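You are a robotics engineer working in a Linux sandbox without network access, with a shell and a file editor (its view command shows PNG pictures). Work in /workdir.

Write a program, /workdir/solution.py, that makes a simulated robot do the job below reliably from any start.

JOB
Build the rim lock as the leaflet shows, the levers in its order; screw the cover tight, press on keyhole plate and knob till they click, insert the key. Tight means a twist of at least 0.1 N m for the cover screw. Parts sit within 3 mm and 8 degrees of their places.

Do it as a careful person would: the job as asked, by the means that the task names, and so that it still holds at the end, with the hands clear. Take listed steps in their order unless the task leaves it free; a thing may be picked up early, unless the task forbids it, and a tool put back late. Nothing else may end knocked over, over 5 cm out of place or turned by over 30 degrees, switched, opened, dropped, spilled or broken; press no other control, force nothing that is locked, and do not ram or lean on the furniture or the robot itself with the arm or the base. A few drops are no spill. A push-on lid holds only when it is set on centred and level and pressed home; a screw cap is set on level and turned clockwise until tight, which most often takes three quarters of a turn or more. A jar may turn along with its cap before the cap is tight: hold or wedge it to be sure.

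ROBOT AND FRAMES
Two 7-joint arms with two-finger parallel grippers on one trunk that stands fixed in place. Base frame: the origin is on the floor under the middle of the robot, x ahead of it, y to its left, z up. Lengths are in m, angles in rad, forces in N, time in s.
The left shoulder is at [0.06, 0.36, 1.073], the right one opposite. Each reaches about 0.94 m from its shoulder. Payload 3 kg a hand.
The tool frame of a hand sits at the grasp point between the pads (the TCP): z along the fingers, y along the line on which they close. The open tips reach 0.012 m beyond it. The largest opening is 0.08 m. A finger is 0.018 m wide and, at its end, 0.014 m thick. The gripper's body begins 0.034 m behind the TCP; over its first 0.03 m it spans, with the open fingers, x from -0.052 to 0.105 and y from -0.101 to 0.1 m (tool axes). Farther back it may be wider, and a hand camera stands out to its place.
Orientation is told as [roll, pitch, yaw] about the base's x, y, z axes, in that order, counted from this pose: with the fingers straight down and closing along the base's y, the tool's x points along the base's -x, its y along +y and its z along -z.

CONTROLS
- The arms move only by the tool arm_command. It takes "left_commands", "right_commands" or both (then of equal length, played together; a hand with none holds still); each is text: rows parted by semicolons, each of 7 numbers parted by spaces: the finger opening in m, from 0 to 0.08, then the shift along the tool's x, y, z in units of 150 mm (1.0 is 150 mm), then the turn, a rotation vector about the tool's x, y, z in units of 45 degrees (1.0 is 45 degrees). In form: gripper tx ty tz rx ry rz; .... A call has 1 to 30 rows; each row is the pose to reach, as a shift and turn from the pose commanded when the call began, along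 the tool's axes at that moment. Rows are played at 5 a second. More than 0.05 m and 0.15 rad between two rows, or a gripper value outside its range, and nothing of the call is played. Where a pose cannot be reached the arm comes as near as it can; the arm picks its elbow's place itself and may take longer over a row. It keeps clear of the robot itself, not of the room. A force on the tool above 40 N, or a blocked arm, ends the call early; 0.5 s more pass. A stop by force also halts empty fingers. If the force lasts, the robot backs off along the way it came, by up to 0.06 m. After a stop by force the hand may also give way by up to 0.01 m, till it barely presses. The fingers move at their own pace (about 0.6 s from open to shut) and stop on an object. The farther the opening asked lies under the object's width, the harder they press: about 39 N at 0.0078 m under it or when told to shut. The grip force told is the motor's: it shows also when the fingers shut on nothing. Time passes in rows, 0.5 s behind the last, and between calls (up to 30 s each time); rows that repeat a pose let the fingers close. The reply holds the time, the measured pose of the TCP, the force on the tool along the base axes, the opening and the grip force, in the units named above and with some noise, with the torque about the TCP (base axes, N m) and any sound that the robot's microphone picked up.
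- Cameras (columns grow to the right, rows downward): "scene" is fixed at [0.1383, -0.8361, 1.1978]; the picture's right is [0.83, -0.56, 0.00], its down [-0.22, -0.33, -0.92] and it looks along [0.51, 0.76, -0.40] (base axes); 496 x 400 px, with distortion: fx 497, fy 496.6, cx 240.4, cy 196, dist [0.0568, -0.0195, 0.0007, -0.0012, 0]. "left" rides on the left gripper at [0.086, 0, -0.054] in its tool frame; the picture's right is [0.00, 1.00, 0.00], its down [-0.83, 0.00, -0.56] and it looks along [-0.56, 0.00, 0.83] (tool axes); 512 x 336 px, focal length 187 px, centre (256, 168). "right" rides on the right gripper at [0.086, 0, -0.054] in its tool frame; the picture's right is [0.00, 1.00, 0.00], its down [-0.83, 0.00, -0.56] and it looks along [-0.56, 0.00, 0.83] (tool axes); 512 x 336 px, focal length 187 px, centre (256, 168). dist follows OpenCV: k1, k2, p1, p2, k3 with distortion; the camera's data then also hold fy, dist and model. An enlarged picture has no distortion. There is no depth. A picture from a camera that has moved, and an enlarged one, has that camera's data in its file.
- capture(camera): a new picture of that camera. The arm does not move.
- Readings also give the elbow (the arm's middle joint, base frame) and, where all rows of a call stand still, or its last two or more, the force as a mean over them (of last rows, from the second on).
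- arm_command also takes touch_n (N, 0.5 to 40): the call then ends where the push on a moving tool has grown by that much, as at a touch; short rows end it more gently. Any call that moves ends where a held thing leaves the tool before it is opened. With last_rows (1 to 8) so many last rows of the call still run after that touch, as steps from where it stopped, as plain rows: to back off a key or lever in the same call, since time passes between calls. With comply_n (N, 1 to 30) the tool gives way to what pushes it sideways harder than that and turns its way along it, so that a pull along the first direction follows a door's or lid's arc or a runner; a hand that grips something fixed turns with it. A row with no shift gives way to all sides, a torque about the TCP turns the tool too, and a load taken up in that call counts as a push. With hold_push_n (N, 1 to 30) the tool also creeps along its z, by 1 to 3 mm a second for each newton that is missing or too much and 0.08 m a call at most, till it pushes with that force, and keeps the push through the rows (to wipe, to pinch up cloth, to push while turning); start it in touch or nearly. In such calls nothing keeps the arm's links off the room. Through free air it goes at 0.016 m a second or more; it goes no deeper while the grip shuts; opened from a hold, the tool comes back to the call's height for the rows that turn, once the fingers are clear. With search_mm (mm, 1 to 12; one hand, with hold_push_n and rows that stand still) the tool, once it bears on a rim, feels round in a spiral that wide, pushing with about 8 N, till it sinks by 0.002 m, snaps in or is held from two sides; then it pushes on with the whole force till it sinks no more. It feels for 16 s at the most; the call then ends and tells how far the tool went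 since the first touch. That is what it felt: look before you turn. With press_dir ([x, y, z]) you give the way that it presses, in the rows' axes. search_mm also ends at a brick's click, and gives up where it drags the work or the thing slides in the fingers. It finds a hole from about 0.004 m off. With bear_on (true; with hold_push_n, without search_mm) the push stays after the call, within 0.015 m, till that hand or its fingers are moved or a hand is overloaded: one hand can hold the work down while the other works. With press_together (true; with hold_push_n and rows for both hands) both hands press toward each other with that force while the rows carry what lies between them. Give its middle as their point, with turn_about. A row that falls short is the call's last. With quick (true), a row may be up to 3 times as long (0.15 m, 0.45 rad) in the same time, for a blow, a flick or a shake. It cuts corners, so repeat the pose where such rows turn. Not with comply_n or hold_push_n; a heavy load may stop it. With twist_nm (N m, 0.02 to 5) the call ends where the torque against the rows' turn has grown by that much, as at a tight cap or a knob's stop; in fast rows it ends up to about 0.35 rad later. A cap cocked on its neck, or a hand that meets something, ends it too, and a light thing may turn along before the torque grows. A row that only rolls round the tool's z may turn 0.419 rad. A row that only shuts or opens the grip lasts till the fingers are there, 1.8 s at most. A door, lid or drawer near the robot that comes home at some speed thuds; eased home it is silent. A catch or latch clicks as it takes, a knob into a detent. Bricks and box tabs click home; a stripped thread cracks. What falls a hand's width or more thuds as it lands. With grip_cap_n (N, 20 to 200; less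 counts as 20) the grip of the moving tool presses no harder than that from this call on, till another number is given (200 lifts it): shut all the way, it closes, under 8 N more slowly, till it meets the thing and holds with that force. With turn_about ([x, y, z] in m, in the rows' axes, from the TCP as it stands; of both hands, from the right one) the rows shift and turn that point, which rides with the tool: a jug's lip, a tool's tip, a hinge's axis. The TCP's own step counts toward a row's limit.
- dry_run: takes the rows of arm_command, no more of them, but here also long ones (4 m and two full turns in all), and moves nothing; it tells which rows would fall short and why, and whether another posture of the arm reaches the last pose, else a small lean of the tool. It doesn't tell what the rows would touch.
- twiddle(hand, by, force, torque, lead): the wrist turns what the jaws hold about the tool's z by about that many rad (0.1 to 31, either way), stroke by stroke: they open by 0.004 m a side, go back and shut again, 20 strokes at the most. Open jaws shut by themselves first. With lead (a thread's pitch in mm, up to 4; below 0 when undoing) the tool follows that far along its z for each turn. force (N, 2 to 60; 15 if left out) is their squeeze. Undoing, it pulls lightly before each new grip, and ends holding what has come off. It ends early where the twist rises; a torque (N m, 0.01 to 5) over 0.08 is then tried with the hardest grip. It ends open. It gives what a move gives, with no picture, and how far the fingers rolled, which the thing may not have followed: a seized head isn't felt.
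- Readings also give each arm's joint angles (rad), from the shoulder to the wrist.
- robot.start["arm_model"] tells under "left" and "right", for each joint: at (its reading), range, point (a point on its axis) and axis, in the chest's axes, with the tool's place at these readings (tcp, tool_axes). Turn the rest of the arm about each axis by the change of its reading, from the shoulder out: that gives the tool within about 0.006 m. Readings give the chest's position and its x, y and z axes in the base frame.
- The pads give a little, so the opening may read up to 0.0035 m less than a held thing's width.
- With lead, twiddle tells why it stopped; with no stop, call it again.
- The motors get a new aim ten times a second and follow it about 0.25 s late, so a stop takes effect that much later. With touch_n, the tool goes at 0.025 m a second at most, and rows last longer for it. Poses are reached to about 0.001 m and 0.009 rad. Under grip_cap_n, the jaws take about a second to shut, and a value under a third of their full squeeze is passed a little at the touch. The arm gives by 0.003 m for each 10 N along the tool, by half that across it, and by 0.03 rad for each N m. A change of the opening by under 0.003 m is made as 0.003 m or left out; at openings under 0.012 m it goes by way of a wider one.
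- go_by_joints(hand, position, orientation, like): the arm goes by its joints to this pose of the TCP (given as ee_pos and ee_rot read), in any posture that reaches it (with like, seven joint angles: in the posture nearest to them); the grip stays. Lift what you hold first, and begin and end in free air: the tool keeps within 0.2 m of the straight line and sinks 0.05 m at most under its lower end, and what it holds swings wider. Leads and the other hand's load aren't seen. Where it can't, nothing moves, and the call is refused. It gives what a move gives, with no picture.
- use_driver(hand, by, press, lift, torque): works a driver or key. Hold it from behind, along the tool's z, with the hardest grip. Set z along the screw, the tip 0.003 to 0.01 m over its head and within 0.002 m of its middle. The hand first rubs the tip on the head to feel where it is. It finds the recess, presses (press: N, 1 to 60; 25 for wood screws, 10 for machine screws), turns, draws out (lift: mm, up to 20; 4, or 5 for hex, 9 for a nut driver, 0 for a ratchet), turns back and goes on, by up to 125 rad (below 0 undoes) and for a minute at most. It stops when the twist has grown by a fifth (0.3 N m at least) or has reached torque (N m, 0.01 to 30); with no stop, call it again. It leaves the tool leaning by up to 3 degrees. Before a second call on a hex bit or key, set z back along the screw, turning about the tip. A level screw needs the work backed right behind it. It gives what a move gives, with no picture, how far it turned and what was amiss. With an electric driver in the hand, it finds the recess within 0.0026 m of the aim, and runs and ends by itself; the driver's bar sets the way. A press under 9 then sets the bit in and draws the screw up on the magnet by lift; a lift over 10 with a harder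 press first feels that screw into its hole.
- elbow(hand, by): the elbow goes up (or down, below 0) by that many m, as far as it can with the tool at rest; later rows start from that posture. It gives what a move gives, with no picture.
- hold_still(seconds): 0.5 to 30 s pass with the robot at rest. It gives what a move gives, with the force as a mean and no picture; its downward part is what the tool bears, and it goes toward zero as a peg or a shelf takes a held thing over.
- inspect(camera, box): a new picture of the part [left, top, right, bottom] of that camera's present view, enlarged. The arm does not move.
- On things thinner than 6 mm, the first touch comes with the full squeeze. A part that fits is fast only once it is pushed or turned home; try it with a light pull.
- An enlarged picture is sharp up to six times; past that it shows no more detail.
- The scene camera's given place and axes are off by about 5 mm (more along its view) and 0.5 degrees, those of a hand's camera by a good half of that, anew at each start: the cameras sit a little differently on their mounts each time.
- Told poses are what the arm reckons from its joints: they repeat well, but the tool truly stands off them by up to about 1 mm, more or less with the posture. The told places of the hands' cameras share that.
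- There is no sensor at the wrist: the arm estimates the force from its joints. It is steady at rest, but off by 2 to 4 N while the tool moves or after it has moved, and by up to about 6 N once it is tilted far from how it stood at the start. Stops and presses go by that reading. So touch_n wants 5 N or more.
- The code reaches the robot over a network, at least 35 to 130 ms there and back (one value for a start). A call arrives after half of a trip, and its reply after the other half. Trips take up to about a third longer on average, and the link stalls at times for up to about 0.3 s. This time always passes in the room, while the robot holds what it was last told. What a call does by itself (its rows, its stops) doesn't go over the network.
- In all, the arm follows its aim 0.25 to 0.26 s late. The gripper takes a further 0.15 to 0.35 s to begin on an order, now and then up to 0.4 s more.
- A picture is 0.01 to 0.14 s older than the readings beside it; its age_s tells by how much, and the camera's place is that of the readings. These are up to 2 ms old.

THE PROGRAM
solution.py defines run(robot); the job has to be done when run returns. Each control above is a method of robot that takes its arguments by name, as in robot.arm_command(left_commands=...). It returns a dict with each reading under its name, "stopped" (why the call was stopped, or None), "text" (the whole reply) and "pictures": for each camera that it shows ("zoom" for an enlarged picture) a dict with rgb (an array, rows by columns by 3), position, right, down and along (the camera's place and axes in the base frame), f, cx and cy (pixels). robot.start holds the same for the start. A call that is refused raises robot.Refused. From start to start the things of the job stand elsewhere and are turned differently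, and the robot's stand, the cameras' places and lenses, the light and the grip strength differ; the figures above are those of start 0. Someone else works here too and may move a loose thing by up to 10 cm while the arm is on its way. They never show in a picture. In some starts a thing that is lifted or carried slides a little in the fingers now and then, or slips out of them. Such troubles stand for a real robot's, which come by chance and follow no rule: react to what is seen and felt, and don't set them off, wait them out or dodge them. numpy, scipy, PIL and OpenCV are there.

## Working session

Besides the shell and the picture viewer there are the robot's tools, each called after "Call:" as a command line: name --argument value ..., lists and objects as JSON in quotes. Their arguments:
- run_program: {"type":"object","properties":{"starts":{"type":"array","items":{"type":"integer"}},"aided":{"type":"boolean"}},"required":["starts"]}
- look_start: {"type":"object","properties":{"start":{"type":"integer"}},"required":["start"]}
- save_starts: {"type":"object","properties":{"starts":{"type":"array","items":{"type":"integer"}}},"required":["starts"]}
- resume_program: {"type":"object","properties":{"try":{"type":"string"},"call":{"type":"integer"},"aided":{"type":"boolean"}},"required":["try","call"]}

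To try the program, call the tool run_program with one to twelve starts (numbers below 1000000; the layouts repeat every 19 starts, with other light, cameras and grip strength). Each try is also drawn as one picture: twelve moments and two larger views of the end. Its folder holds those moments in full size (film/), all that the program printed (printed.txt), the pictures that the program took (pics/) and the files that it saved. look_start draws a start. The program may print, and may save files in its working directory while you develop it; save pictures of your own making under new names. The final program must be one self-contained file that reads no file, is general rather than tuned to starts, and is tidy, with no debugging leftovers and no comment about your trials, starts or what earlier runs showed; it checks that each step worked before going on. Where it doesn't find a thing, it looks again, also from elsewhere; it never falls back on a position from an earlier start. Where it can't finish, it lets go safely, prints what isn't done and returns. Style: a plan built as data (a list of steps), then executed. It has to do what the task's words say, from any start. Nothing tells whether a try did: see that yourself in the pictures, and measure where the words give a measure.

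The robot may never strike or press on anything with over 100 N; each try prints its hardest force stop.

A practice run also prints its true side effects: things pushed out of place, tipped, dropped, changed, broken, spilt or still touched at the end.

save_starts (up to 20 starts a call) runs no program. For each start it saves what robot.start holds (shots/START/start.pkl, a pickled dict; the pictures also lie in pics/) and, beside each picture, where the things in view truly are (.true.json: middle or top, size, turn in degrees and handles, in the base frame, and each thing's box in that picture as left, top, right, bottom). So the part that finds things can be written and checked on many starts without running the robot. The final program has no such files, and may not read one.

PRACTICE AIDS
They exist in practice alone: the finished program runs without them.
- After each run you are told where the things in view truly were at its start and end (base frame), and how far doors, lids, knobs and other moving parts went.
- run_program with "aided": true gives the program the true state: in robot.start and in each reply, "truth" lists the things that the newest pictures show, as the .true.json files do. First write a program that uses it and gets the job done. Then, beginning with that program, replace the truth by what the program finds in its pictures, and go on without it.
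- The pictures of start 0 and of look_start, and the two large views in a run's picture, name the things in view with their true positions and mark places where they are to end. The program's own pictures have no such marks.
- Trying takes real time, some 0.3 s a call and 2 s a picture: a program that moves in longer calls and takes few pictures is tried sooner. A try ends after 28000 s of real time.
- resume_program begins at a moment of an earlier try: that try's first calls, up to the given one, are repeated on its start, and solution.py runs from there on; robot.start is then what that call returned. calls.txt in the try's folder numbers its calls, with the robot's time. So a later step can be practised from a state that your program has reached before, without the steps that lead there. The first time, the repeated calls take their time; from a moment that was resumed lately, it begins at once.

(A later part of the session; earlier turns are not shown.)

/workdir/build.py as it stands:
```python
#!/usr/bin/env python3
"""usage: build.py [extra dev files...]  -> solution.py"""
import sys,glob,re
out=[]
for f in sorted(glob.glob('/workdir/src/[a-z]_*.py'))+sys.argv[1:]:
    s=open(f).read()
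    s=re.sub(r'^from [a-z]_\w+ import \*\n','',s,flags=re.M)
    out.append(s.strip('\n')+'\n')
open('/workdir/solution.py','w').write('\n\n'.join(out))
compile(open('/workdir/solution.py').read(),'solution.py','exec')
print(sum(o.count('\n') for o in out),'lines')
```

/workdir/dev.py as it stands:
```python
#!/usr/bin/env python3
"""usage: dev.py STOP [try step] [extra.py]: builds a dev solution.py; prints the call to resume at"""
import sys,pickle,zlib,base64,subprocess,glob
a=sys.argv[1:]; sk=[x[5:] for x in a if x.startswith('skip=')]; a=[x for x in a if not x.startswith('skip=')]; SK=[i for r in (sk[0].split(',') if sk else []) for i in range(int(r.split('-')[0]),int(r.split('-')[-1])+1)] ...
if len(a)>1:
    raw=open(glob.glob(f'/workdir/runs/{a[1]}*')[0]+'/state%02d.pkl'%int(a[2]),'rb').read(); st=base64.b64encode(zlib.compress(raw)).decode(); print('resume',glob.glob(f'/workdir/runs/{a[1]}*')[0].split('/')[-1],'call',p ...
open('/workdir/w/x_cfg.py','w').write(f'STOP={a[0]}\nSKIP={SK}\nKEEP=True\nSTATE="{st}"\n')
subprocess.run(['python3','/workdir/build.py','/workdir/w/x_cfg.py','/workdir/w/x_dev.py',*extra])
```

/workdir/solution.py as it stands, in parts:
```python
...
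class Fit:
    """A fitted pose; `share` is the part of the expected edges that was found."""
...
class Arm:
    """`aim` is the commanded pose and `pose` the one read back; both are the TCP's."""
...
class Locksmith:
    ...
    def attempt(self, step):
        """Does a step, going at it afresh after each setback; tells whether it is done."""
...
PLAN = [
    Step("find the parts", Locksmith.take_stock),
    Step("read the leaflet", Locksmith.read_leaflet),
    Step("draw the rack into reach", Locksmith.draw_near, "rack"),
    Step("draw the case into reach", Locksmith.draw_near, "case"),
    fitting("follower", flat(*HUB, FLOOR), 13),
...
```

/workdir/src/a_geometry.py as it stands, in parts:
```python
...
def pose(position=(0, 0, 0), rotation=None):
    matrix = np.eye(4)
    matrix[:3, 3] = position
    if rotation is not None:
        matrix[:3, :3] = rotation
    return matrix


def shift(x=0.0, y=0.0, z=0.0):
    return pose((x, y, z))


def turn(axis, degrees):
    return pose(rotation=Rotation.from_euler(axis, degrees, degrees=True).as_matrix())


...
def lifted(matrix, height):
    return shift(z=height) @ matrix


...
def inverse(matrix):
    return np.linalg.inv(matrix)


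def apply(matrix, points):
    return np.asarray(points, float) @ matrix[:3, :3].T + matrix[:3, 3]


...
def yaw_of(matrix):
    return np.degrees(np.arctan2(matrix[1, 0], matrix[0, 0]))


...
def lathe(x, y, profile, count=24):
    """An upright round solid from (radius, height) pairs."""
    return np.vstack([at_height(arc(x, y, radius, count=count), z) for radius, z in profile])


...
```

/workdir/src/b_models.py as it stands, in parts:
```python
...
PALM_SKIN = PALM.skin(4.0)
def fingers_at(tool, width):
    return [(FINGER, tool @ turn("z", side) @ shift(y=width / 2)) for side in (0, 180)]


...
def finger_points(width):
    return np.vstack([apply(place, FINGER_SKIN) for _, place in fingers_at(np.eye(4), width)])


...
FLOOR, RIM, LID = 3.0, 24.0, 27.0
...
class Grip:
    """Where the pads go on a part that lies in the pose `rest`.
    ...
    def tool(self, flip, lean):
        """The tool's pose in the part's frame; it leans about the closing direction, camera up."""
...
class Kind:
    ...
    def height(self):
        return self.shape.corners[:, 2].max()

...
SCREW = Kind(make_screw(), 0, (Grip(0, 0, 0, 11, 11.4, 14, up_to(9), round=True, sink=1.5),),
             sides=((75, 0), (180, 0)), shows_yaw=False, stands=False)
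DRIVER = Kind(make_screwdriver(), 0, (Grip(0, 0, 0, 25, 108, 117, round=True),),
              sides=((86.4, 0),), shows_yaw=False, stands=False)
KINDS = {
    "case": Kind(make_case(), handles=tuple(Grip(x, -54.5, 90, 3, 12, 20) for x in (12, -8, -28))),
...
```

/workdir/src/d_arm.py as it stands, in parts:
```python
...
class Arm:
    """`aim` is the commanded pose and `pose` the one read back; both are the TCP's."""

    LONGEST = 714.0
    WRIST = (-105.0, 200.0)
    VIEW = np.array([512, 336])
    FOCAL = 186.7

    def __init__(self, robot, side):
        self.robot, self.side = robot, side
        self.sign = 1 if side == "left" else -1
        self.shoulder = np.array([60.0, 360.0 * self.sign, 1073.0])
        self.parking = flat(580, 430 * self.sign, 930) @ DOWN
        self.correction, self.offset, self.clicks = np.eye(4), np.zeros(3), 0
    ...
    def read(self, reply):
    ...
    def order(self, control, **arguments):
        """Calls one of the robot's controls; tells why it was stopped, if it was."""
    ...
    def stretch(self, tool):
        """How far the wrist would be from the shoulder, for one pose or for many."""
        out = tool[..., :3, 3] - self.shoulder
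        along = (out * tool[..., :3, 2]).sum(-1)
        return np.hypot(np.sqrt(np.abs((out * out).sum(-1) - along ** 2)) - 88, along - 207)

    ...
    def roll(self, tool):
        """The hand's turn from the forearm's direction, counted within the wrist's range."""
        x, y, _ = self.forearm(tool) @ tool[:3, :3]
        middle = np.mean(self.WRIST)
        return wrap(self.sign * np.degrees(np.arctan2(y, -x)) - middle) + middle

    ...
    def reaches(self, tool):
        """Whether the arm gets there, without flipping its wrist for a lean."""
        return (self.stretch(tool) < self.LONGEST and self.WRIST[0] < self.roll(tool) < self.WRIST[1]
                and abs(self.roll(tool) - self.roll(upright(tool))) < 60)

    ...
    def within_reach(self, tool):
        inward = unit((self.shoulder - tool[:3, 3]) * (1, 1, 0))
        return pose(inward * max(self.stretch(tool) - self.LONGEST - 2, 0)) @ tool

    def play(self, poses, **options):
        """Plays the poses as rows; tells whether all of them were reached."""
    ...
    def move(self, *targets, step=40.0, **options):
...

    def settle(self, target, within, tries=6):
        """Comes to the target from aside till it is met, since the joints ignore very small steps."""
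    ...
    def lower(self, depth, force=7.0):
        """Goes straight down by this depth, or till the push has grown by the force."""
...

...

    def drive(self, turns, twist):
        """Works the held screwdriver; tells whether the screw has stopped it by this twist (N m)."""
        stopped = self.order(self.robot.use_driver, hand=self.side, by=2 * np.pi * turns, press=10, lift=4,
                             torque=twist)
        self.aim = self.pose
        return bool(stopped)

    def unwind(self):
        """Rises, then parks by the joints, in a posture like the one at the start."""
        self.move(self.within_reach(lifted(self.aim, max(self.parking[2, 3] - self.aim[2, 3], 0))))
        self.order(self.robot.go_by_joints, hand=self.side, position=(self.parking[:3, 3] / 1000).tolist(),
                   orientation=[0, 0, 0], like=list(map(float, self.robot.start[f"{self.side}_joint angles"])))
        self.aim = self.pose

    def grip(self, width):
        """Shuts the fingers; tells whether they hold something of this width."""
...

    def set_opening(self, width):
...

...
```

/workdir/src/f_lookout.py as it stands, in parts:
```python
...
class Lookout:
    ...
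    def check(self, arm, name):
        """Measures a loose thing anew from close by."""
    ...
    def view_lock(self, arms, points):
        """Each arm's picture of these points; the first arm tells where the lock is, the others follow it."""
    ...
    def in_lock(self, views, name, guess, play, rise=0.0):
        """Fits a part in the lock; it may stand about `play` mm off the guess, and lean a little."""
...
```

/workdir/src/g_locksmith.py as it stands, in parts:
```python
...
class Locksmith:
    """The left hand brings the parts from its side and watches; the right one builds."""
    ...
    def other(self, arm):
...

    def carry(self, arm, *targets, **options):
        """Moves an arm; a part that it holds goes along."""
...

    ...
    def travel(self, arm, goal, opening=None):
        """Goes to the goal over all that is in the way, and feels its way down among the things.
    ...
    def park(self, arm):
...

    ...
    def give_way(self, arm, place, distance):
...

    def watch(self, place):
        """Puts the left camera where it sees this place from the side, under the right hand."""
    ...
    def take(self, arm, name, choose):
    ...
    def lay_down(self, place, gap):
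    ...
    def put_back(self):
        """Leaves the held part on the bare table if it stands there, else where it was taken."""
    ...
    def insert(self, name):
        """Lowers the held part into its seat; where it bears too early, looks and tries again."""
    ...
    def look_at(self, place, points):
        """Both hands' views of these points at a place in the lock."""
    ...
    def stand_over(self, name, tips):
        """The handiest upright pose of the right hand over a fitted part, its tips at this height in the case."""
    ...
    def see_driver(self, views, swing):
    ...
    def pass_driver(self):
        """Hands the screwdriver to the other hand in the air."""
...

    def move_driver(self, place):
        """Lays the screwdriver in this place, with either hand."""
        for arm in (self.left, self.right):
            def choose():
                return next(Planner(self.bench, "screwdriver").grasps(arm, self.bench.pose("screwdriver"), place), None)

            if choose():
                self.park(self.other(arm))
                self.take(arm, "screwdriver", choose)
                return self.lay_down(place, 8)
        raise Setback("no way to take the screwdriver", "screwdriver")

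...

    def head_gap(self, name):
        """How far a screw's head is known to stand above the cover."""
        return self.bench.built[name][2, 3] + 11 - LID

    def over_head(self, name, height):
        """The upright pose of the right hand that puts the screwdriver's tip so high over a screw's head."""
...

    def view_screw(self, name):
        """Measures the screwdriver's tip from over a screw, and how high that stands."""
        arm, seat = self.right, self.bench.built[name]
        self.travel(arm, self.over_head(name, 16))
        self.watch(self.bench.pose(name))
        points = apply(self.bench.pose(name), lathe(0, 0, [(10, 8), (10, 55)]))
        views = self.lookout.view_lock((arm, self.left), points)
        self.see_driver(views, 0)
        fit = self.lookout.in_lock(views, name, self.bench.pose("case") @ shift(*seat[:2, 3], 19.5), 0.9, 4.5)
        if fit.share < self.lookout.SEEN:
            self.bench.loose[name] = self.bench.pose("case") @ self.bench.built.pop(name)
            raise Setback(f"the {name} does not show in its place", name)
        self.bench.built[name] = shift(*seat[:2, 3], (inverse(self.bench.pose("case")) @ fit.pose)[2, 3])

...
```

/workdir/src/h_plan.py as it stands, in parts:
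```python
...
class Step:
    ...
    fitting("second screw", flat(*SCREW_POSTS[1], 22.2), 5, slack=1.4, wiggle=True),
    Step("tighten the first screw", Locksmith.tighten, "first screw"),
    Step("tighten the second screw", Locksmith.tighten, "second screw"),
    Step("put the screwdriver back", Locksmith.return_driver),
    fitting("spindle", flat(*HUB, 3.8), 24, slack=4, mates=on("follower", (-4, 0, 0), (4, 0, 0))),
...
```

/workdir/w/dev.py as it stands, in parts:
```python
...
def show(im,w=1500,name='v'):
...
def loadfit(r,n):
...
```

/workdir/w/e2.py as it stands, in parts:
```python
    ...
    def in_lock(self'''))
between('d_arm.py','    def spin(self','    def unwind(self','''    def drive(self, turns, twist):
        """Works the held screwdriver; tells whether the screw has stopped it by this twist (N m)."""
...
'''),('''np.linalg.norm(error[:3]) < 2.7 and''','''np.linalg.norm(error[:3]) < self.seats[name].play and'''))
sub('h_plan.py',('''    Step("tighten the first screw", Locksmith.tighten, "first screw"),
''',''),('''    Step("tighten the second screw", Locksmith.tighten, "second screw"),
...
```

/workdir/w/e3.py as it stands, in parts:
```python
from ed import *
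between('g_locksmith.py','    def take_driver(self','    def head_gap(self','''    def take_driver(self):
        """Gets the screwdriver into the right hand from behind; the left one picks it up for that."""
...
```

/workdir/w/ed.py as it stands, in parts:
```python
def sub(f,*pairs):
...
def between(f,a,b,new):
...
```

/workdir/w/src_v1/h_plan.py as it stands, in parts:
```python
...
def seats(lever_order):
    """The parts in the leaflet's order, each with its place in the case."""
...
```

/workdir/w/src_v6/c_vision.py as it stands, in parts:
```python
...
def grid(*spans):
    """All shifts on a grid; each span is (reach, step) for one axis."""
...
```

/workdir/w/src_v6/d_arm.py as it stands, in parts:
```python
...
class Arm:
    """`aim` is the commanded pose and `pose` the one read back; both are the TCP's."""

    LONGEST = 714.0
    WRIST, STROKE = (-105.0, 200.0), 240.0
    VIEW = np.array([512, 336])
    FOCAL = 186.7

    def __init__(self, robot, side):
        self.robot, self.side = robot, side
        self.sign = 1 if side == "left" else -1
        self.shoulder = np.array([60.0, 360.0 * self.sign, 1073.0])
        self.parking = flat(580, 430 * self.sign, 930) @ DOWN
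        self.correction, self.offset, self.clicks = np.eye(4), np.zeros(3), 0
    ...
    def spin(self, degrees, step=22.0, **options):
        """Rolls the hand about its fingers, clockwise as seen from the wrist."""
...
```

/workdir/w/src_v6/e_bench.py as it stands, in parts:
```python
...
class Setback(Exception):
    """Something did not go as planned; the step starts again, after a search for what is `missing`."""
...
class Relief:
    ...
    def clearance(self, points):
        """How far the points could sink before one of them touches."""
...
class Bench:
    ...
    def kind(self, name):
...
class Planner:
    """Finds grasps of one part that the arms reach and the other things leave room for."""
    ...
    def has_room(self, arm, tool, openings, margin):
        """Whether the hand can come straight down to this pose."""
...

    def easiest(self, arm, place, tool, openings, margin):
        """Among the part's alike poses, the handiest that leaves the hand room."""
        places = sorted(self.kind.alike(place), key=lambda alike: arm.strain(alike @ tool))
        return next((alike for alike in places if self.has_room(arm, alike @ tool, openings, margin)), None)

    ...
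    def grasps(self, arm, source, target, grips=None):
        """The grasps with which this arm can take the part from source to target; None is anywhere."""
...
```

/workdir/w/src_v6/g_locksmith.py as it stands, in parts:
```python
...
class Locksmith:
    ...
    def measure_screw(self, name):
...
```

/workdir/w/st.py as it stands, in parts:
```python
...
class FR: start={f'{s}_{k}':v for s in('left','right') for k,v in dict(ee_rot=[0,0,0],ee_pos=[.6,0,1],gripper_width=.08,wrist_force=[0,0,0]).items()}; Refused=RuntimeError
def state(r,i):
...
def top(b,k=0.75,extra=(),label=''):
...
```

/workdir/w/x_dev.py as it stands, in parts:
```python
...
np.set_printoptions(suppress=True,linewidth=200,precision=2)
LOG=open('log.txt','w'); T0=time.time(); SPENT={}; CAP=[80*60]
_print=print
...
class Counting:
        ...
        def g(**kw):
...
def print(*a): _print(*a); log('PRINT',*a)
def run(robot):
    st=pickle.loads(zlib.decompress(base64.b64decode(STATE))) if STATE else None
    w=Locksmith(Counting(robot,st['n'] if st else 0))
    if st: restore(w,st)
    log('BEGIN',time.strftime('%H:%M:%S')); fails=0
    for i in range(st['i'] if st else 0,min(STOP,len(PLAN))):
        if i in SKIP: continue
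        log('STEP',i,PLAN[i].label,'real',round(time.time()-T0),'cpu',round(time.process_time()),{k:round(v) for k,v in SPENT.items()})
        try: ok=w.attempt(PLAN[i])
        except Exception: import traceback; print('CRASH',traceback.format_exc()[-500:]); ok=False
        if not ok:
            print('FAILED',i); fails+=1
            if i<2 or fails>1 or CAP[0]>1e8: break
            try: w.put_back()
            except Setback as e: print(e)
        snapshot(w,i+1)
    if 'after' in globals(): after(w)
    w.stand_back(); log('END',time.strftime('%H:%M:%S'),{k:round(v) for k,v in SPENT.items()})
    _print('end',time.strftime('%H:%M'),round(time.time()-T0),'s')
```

```bash
cd /workdir && cat > w/t_sd3.py <<'E'
from st import *
w=state('037_start29',18); b=w.bench
for P in (b.pose('screwdriver'),loadfit('037_start29',56)[1]['pose'],loadfit('037_start29',55)[1]['pose']):
    b.loose['screwdriver']=P; pl=Planner(b,'screwdriver'); print(P[:3,3],yaw_of(P))
    for arm in (w.left,w.right):
        print('  ',arm.side,[(round(g.tool[2,0],2),round(g.tool[2,2],2),g.opening) for g in islice(pl.grasps(arm,P,None),8)])
    T=P@w.HOLDS['left'][0]
    print('   hold',w.left.reaches(T),w.left.reaches(lifted(T,60)),w.left.stretch(T),[pl.relief(0.).clearance(apply(T,finger_points(o))).round(1) for o in (25,29,33,37)],pl.relief(3.).clearance(apply(T,PALM_SKIN)))
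show(top(b,1.4,fingers_at(T,30)))
E
cd w && python3 t_sd3.py
```

```text
[695.52   7.85 746.14] -0.11618274091657986
   left [(np.float64(-1.0), np.float64(-0.06), 27.4), (np.float64(-1.0), np.float64(-0.06), 29), (np.float64(-1.0), np.float64(-0.06), 27.4), (np.float64(-1.0), np.float64(-0.06), 29), (np.float64(-1.0), np.float64(-0.06), 27.4), (np.float64(-1.0), np.float64(-0.06), 29), (np.float64(-1.0), np.float64(-0.01), 27.4), (np.float64(-1.0), np.float64(-0.01), 29)]
   right [(np.float64(1.0), np.float64(-0.06), 27.4), (np.float64(1.0), np.float64(-0.06), 29), (np.float64(1.0), np.float64(-0.01), 27.4), (np.float64(1.0), np.float64(-0.06), 27.4), (np.float64(1.0), np.float64(-0.01), 29), (np.float64(1.0), np.float64(-0.06), 29), (np.float64(1.0), np.float64(0.04), 27.4), (np.float64(1.0), np.float64(-0.01), 27.4)]
   hold True True 678.389795244556 [np.float64(-3.8), np.float64(-6.7), np.float64(-10.0), np.float64(-27.2)] 3.862784672978634
[696.17  11.32 745.67] 1.2084765920059222
   left []
   right []
   hold True True 676.9458622300865 [np.float64(-8.6), np.float64(-26.9), np.float64(-27.1), np.float64(-27.1)] 4.260010746907298
[696.57   7.28 744.91] 0.15797118393414075
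   left [(np.float64(-1.0), np.float64(-0.07), 27.4), (np.float64(-1.0), np.float64(-0.07), 27.4), (np.float64(-1.0), np.float64(-0.07), 27.4), (np.float64(-1.0), np.float64(-0.01), 27.4), (np.float64(-1.0), np.float64(-0.01), 27.4), (np.float64(-1.0), np.float64(-0.01), 27.4), (np.float64(-1.0), np.float64(0.04), 27.4), (np.float64(-1.0), np.float64(0.04), 27.4)]
   right [(np.float64(1.0), np.float64(-0.07), 27.4), (np.float64(1.0), np.float64(-0.01), 27.4), (np.float64(1.0), np.float64(-0.07), 27.4), (np.float64(1.0), np.float64(0.04), 27.4), (np.float64(1.0), np.float64(-0.01), 27.4), (np.float64(1.0), np.float64(-0.07), 27.4), (np.float64(0.99), np.float64(-0.12), 27.4), (np.float64(1.0), np.float64(0.04), 27.4)]
   hold True True 678.7661277244598 [np.float64(-6.5), np.float64(-10.5), np.float64(-28.0), np.float64(-28.0)] 3.411062614543127
```

View /workdir/w/v.png

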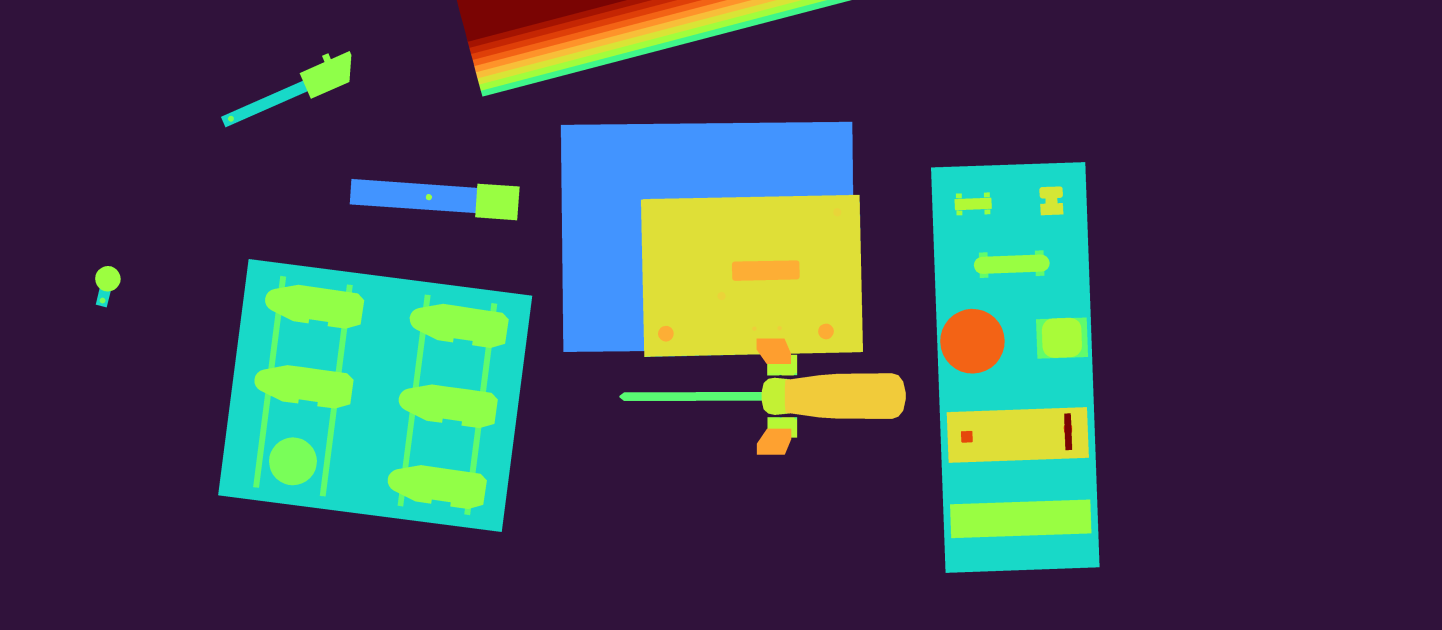

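```bash
cd /workdir && sed -n '/^class Grip/,/^def round_pin/p' src/b_models.py
```

```text
class Grip:
    """Where the pads go on a part that lies in the pose `rest`.

    They close along the direction `across` (degrees), reach down to the height `tips` and are
    centred on (x, y) at the height `level`; the hand takes one of the `leans`.
    On a thin part they `sink` so much deeper, unless they meet what it lies on.
    """
    x: float
    y: float
    across: float
    width: float
    tips: float
    level: float
    leans: tuple = up_to(21)
    round: bool = False
    sink: float = 0.0
    rest: np.ndarray = field(default_factory=pose)

    def tool(self, flip, lean):
        """The tool's pose in the part's frame; it leans about the closing direction, camera up."""
        angle, depth = np.radians(max(abs(lean), 1e-6)), self.level - self.tips
        chord = min(2 * TIP_HALF / np.cos(angle), 2 * depth / np.sin(2 * angle))
        side = 1 if lean >= 0 else -1
        corner = side * (chord / 2 - depth * np.tan(angle))
        return (inverse(self.rest) @ flat(self.x, self.y, self.tips, self.across - 90 + flip) @ DOWN
                @ shift(x=-corner) @ turn("y", lean) @ shift(side * TIP_HALF, 0, -TIP_REACH))

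    def toppled(self, rest):
        """The like grips on the part as it lies in another pose."""
        change = rest @ inverse(self.rest)
        closing = (change @ turn("z", self.across))[:3, 0]
        if self.round and tilt_of(rest) < 160:
            closing = unit(np.cross(rest[:3, 2], (0, 0, 1)))
        if abs(closing[2]) > 0.3:
            return []
        across, grips = np.degrees(np.arctan2(closing[1], closing[0])), []
        for rise in (0, 2, 4):
            x, y, level = apply(change, (self.x, self.y, self.level + rise))
            grips += [Grip(x, y, across, self.width, tips, level, range(-42, 13, 3), self.round, rest=rest)
                      for tips in sorted({max(level - depth, 0.6) for depth in (9, 7, 5)})]
        return grips


@dataclass
class Kind:
    """A kind of thing, carried by its `grips` or else by its `spares`, and slid by its `handles`.

    It looks alike every `period` degrees of yaw (0: at any yaw). It may topple onto its `sides`,
    given as (tilt, spin); from a tilt of `tips_back` it falls onto its base, if it `stands` at all.
    A `vague` shape lets false poses score that much more than the true one.
    """
    shape: Shape
    period: float = 360.0
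    grips: tuple = ()
    handles: tuple = ()
    sides: tuple = ()
    spares: tuple = ()
    shows_yaw: bool = True
    stands: bool = True
    tips_back: float = 25.0
    vague: float = 0.0

    def height(self):
        return self.shape.corners[:, 2].max()

    def grounded(self, place):
        return lifted(place, -self.shape.bottom(place))

    def rests(self):
        """The poses in which it may lie on the plane z = 0, the upright one first."""
        return [pose(), *(self.grounded(turn("x", tilt) @ turn("z", spin)) for tilt, spin in self.sides)]

    def righted(self, place):
        """The nearest pose on the plane z = 0 from which the toppled thing falls onto its base."""
        axis = unit(np.cross(place[2, :3], (0, 0, 1)))
        return self.grounded(from_vector(np.r_[0, 0, 0, np.radians(self.tips_back) * axis]))

    def grips_at(self, place, spare=False):
        """The grips, or the spares, on the thing as it lies in this pose."""
        grips = self.spares if spare else self.grips
        if not is_toppled(place):
            return [grip for grip in grips if not is_toppled(grip.rest)]
        return [side for grip in grips for side in grip.toppled(self.grounded(place))]

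    def alike(self, place):
        """The poses that are the same as this one."""
        return [place @ turn("z", yaw) for yaw in np.arange(0, 360, 360 if is_toppled(place) else self.period or 15)]

    def nearest(self, place, other):
        """Of the poses that are the same as this one, the one that is turned most like the other."""
        angle = yaw_of(inverse(place) @ other)
        return place @ turn("z", self.period * round(angle / self.period) if self.period else angle)


def round_pin(x, width, tips, level):
```

```bash
cd /workdir && cp -r src w/src_v7 && python3 - <<'E'
import sys; sys.path.insert(0,'w')
from ed import *
sub('b_models.py',("(Grip(0, 0, 0, 25, 108, 117, round=True),),\n              sides","(Grip(0, 0, 0, 25, 108, 117, round=True),\n                                      Grip(0, 0, 0, 6, 78, 87, round=True)),\n              sides"))
sub('d_arm.py',("    WRIST = (-105.0, 200.0)\n","    WRIST, STROKE = (-105.0, 200.0), 240.0\n"))
between('d_arm.py',"    def drive(self","    def unwind(",'''    def spin(self, degrees):
        """Rolls the hand about its fingers, clockwise as seen from the wrist."""
        shares = np.linspace(0, 1, int(abs(degrees) / 22) + 2)[1:]
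        return self.play([self.aim @ turn("z", share * degrees) for share in shares])

    def roll_to(self, roll):
        return self.spin(self.sign * (roll - self.roll(self.aim)))

    def screw(self, width, turns):
        """Turns a head of this width that stands between the open fingers, stroke by stroke."""
        opening, start = self.opening, self.roll(self.aim)
        for _ in range(int(np.ceil(360 * turns / self.STROKE))):
            turned = (self.roll_to(np.mean(self.WRIST) + self.STROKE / 2) and self.grip(width)
                      and self.spin(self.STROKE))
            self.set_opening(opening)
            if not turned:
                break
        self.roll_to(start)

    def drive(self, turns, twist):
        """Works the held screwdriver; tells whether the screw has stopped it by this twist (N m)."""
        stopped = self.order(self.robot.use_driver, hand=self.side, by=float(2 * np.pi * turns), press=10, lift=4,
                             torque=twist)
        self.aim = self.pose
        return "twist has grown" in (stopped or "")

''')
sub('e_bench.py',("    def easiest(self",'''    def lies_free(self, place):
        """Whether the part could lie in this pose on the bare table."""
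        points = apply(place, self.kind.shape.points)
        return self.relief(3.0).clearance(points) > -1.5 and points[:, 0].min() > self.FRONT - 15

    def easiest(self'''))
between('g_locksmith.py',"    def move_driver(self","    def head_gap(",'''    def wields_driver(self):
        return self.held == "screwdriver" and self.grasp.tool[2, 2] < -0.9

    def room_near(self, place):
        """The nearest pose to this one in which the screwdriver lies free, with room for the left hand."""
        planner, hold = Planner(self.bench, "screwdriver"), self.HOLDS["left"][0]
        places = (pose(move) @ place for move in sorted(grid((32, 8), (16, 8)), key=np.linalg.norm))
        return next((near for near in places
                     if planner.lies_free(near) and planner.has_room(self.left, near @ hold, [37], Planner.ROOMY)),
                    place)

    def move_driver(self, place):
        """Lays the screwdriver in or near this place, with either hand."""
        place = self.room_near(place)
        for arm in (self.left, self.right):
            def choose():
                return next(Planner(self.bench, "screwdriver").grasps(arm, self.bench.pose("screwdriver"), place), None)

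            if choose():
                self.park(self.other(arm))
                self.take(arm, "screwdriver", choose)
                return self.lay_down(place, 8)
        raise Setback("no way to take the screwdriver", "screwdriver")

    def take_driver(self):
        """Gets the screwdriver into the right hand from behind; the left one picks it up by its neck for that."""
        def choose():
            grasps = Planner(self.bench, "screwdriver").grasps(self.left, self.bench.pose("screwdriver"), None)
            return next((grasp for grasp in grasps if grasp.grip.width == self.HOLDS["left"][1]
                         and grasp.tool[2, 0] < 0 and 0.2 < grasp.tool[2, 2] < 0.5), None)

        self.put_back()
        grasp = choose()
        if grasp is None or grasp.opening < grasp.grip.width + 7:
            self.move_driver(self.HANDY)
        self.park(self.right)
        self.take(self.left, "screwdriver", choose)
        self.pass_driver()

    def lay_driver_down(self):
        """Lays the screwdriver near its own place if the hand reaches that, with the hand above it."""
        if self.wields_driver():
            self.pass_driver()
        arm, tool = self.holder, self.grasp.tool
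        self.park(self.other(arm))
        for wanted in (self.homes["screwdriver"], self.HANDY, self.grasp.source):
            near = self.room_near(wanted)
            place = min((near @ turn("z", roll) for roll in range(360)), key=lambda rolled: (rolled @ tool)[2, 2])
            if arm.reaches(lifted(place @ tool, 60)):
                break
        self.lay_down(place, 8)
        self.bench.loose["screwdriver"] = near

    def return_driver(self):
        """Lays the screwdriver back where it was first taken, and looks whether it lies there."""
        def strays():
            misses = apply(self.bench.pose("screwdriver") - home, [(0, 0, 0), (0, 0, DRIVER.height())])
            return np.linalg.norm(misses, axis=1).max() > 42

        home = self.homes["screwdriver"]
        self.put_back()
        if strays():
            self.move_driver(home)
        self.park(self.right)
        self.travel(self.left, self.left.within_reach(
            lifted(self.bench.pose("screwdriver") @ self.HOLDS["left"][0], 70)), 50)
        self.lookout.check(self.left, "screwdriver")
        if strays():
            raise Setback("the screwdriver does not lie in its place")

''')
s=open('src/g_locksmith.py').read(); i=s.index("    def view_screw(")
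s=s[:i]+'''    def measure_screw(self, name, views):
        """Notes how high a screw stands."""
        case, seat = self.bench.pose("case"), self.bench.built[name]
        fit = self.lookout.in_lock(views, name, case @ shift(*seat[:2, 3], 19.5), 0.9, 4.5)
        if fit.share < self.lookout.SEEN:
            self.bench.loose[name] = case @ self.bench.built.pop(name)
            raise Setback(f"the {name} does not show in its place", name)
        self.bench.built[name] = shift(*seat[:2, 3], (inverse(case) @ fit.pose)[2, 3])

    def turns_left(self, name):
        return max(self.head_gap(name), 0) / self.PITCH + 1

    def run_in(self, name):
        """Turns a screw down with the fingers, which feel for the cover first and stay just above it."""
        if name not in self.bench.built:
            self.fit(name, self.seats[name])
        arm, tool = self.right, self.stand_over(name, LID)
        self.give_way(self.left, tool, 350)
        self.travel(arm, lifted(tool, 14), 19)
        arm.lower(17, 5)
        cover = arm.pose[2, 3] - tool[2, 3]
        if cover < 2.5:
            arm.settle(lifted(tool, cover + 1.0), 0.4, 3)
            arm.screw(SCREW.grips[0].width, self.turns_left(name))
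        arm.move(lifted(arm.aim, 30), step=8)
        place = self.bench.pose(name)
        self.measure_screw(name, self.look_at(place, apply(place, SCREW.shape.corners)))

    def view_screw(self, name):
        """Measures the screwdriver's tip from over a screw, and the screw too."""
        arm, place = self.right, self.bench.pose(name)
        self.give_way(self.left, place, 170)
        self.travel(arm, self.over_head(name, 16))
        self.watch(place)
        views = self.lookout.view_lock((arm, self.left), apply(place, lathe(0, 0, [(10, 8), (10, 55)])))
        self.see_driver(views, 0)
        self.measure_screw(name, views)

    def tighten(self, name):
        """Drives a screw till it stands the twist, then looks whether its head is on the cover."""
        arm = self.right
        if name not in self.bench.built:
            self.run_in(name)
        if not self.wields_driver():
            self.take_driver()
        self.view_screw(name)
        self.carry(arm, self.over_head(name, 9), step=8)
        arm.settle(self.over_head(name, 6), 0.4, 3)
        firm = arm.drive(self.turns_left(name) + 1, self.TIGHT)
        self.carry(arm, lifted(arm.aim, 20), step=8)
        self.view_screw(name)
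        if not firm or self.head_gap(name) > 0.9:
            raise Setback(f"the {name} is not tight yet")
'''
open('src/g_locksmith.py','w').write(s)
sub('h_plan.py',('''    Step("tighten the first screw", Locksmith.tighten, "first screw"),
    Step("tighten the second screw", Locksmith.tighten, "second screw"),
''','''    Step("run the first screw in", Locksmith.run_in, "first screw"),
    Step("run the second screw in", Locksmith.run_in, "second screw"),
    Step("tighten the first screw", Locksmith.tighten, "first screw", tries=12),
    Step("tighten the second screw", Locksmith.tighten, "second screw", tries=12),
'''))
E
cat > w/t_sd3.py <<'E'
from st import *
w=state('037_start29',18); b=w.bench
for P in (b.pose('screwdriver'),loadfit('037_start29',56)[1]['pose'],loadfit('037_start29',55)[1]['pose']):
    b.loose['screwdriver']=P; pl=Planner(b,'screwdriver'); t=time.time(); H=w.room_near(w.HANDY); print(P[:3,3],yaw_of(P),w.room_near(P)[:3,3],H[:3,3],time.time()-t)
    for arm in (w.left,w.right):
        print('  ',arm.side,[(g.tool[:3,3],g.tool[2,0].round(2),g.tool[2,2].round(2),g.opening) for g in islice(pl.grasps(arm,P,H),1)],time.time()-t)
E
cd w && python3 t_sd3.py; grep -n "def apply" -A5 ../src/a_geometry.py
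```

```text
[695.52   7.85 746.14] -0.11618274091657986 [679.52   7.85 746.14] [615.   40.  746.2] 0.03607368469238281
   left [(array([ 0.  ,  3.19, 87.2 ]), np.float64(-1.0), np.float64(-0.06), 13)] 0.14511466026306152
   right [(array([ 0.  ,  3.19, 87.2 ]), np.float64(1.0), np.float64(-0.06), 13)] 0.25513219833374023
[696.17  11.32 745.67] 1.2084765920059222 [680.17  11.32 745.67] [615.   40.  746.2] 0.031085968017578125
   left [(array([ 0.02,  3.19, 87.21]), np.float64(-1.0), np.float64(-0.07), 10)] 0.13484740257263184
   right [(array([ 0.02,  3.19, 87.21]), np.float64(1.0), np.float64(-0.07), 10)] 0.23477649688720703
[696.57   7.28 744.91] 0.15797118393414075 [680.57   7.28 744.91] [615.   40.  746.2] 0.02844524383544922
   left [(array([ 0.02,  3.19, 87.21]), np.float64(-1.0), np.float64(-0.07), 10)] 0.14425206184387207
   right [(array([ 0.02,  3.19, 87.21]), np.float64(1.0), np.float64(-0.07), 10)] 0.24346518516540527
50:def apply(matrix, points):
51-    return np.asarray(points, float) @ matrix[:3, :3].T + matrix[:3, 3]
52-
53-
54-def from_vector(vector):
55-    """The pose of a shift (mm) and a rotation vector (rad)."""
```

```bash
cd /workdir && sed -i 's/CAP=\[80\*60\]/CAP=[100*60]/' w/x_dev.py && python3 - <<'E'
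s=open('w/x_dev.py').read()
s=s.replace("print('CRASH',traceback.format_exc()[-500:]); ok=False","print('CRASH',traceback.format_exc()[-500:]); ok=False; fails-=i>1")
open('w/x_dev.py','w').write(s)
E
python3 build.py && (python3 -m pyflakes solution.py 2>&1 | head); cat > w/t_mock.py <<'E'
from st import *
class R:
    start=FR.start; Refused=RuntimeError
    def __init__(s): s.w=None
w=state('037_start29',18); w.homes={}
calls=[]
def play(self,poses,**o): self.aim=self.pose=poses[-1]; self.width=self.opening if self.opening else W[0]; calls.append((self.side,len(poses),self.aim[:3,3].round(),self.opening)); return True
Arm.play=play; W=[11.]
Arm.look=lambda self,*a,**k:None
def grip(self,width): W[0]=width; self.set_opening(0); return True
Arm.grip=grip
Arm.order=lambda self,c,**k:(calls.append(k),'the twist has grown')[1]
w.robot=type('X',(),dict(use_driver=None,Refused=RuntimeError,hold_still=staticmethod(lambda **k:FR.start)))
for a in(w.left,w.right): a.robot=w.robot; a.read=lambda r:None; a.aim=a.pose=a.parking
L=w.lookout; L.check=lambda *a:None; L.view_lock=lambda *a:[]
L.in_lock=lambda v,n,g,*a:Fit(lifted(g,-3.3),.8,100); L.driver_in_hand=lambda v,t,g,s:Fit(t@inverse(g.tool),.8,100)
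for i in range(18,23):
    calls.clear(); print(PLAN[i].label,w.attempt(PLAN[i]),len(calls)); 
    if i>=20: print(*calls,sep='\n')
print(w.bench.pose('screwdriver')[:3,3])
E
cd w && python3 t_mock.py | sed 's/array//' | head -120
```

```text
2362 lines
python3.13: No module named pyflakes
run the first screw in True 44
run the second screw in True 44
tighten the first screw True 33
('right', 19, ([ 580., -430.,  930.]), 19.0)
('left', 14, ([695., -79., 850.]), 80.0)
('left', 1, ([695., -79., 850.]), 30.0)
('left', 15, ([695., -79., 785.]), 30.0)
('left', 3, ([695., -79., 769.]), 13)
('left', 9, ([695., -79., 755.]), 13)
('left', 1, ([695., -79., 755.]), 0.0)
('left', 8, ([615., -47., 767.]), 0.0)
('left', 2, ([615., -47., 763.]), 0.0)
('left', 6, ([615., -47., 754.]), 0.0)
('left', 1, ([615., -47., 754.]), 14.0)
('left', 5, ([615., -47., 784.]), 14.0)
('left', 8, ([615., -75., 803.]), 14.0)
('left', 1, ([615., -75., 803.]), 37.0)
('left', 3, ([615., -75., 773.]), 37)
('left', 9, ([615., -75., 759.]), 37)
('left', 1, ([615., -75., 759.]), 0.0)
('left', 13, ([635., -65., 878.]), 0.0)
('right', 13, ([ 635., -157.,  948.]), 19.0)
('right', 1, ([ 635., -157.,  948.]), 48.0)
('right', 2, ([ 635., -149.,  942.]), 48.0)
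('right', 11, ([ 635., -115.,  913.]), 48.0)
('right', 1, ([ 635., -115.,  913.]), 0.0)
('left', 1, ([635., -65., 878.]), 50.0)
('left', 6, ([635.,  -8., 919.]), 50.0)
('right', 14, ([ 743., -140.,  966.]), 0.0)
('left', 17, ([589.,  44., 850.]), 50.0)
('left', 1, ([589.,  44., 850.]), 80.0)
('right', 2, ([ 743., -140.,  959.]), 0.0)
('right', 3, ([ 743., -140.,  956.]), 0.0)
{'hand': 'right', 'by': 13.572306535420589, 'press': 10, 'lift': 4, 'torque': 0.25}
('right', 4, ([ 743., -140.,  976.]), 0.0)
('right', 6, ([ 743., -140.,  966.]), 0.0)
tighten the second screw True 8
('left', 18, ([580., 430., 930.]), 80.0)
('right', 8, ([742., -26., 965.]), 0.0)
('left', 18, ([587., 158., 850.]), 80.0)
('right', 2, ([742., -26., 958.]), 0.0)
('right', 3, ([742., -26., 955.]), 0.0)
{'hand': 'right', 'by': 13.572306535420589, 'press': 10, 'lift': 4, 'torque': 0.25}
('right', 4, ([742., -26., 975.]), 0.0)
('right', 6, ([742., -26., 965.]), 0.0)
put the screwdriver back True 16
('right', 14, ([ 635., -115.,  913.]), 0.0)
('left', 17, ([635., -22., 909.]), 80.0)
('left', 1, ([635., -22., 909.]), 41.0)
('left', 2, ([635., -30., 903.]), 41.0)
('left', 11, ([635., -67., 877.]), 41.0)
('left', 1, ([635., -67., 877.]), 0.0)
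('right', 1, ([ 635., -115.,  913.]), 50.0)
('right', 6, ([ 635., -168.,  958.]), 50.0)
('right', 13, ([ 580., -430.,  930.]), 50.0)
('left', 11, ([ 679., -108.,  850.]), 0.0)
('left', 19, ([ 679., -108.,  765.]), 0.0)
('left', 6, ([ 679., -108.,  756.]), 0.0)
('left', 1, ([ 679., -108.,  756.]), 33.0)
('left', 5, ([ 679., -108.,  786.]), 33.0)
('left', 7, ([ 679., -108.,  827.]), 33.0)
('left', 1, ([ 679., -108.,  827.]), 50.0)
[679.52   7.85 746.14]
```

```bash
cd /workdir && cp -r src w/src_v8 && python3 dev.py 99
```

```text
2435 lines
```

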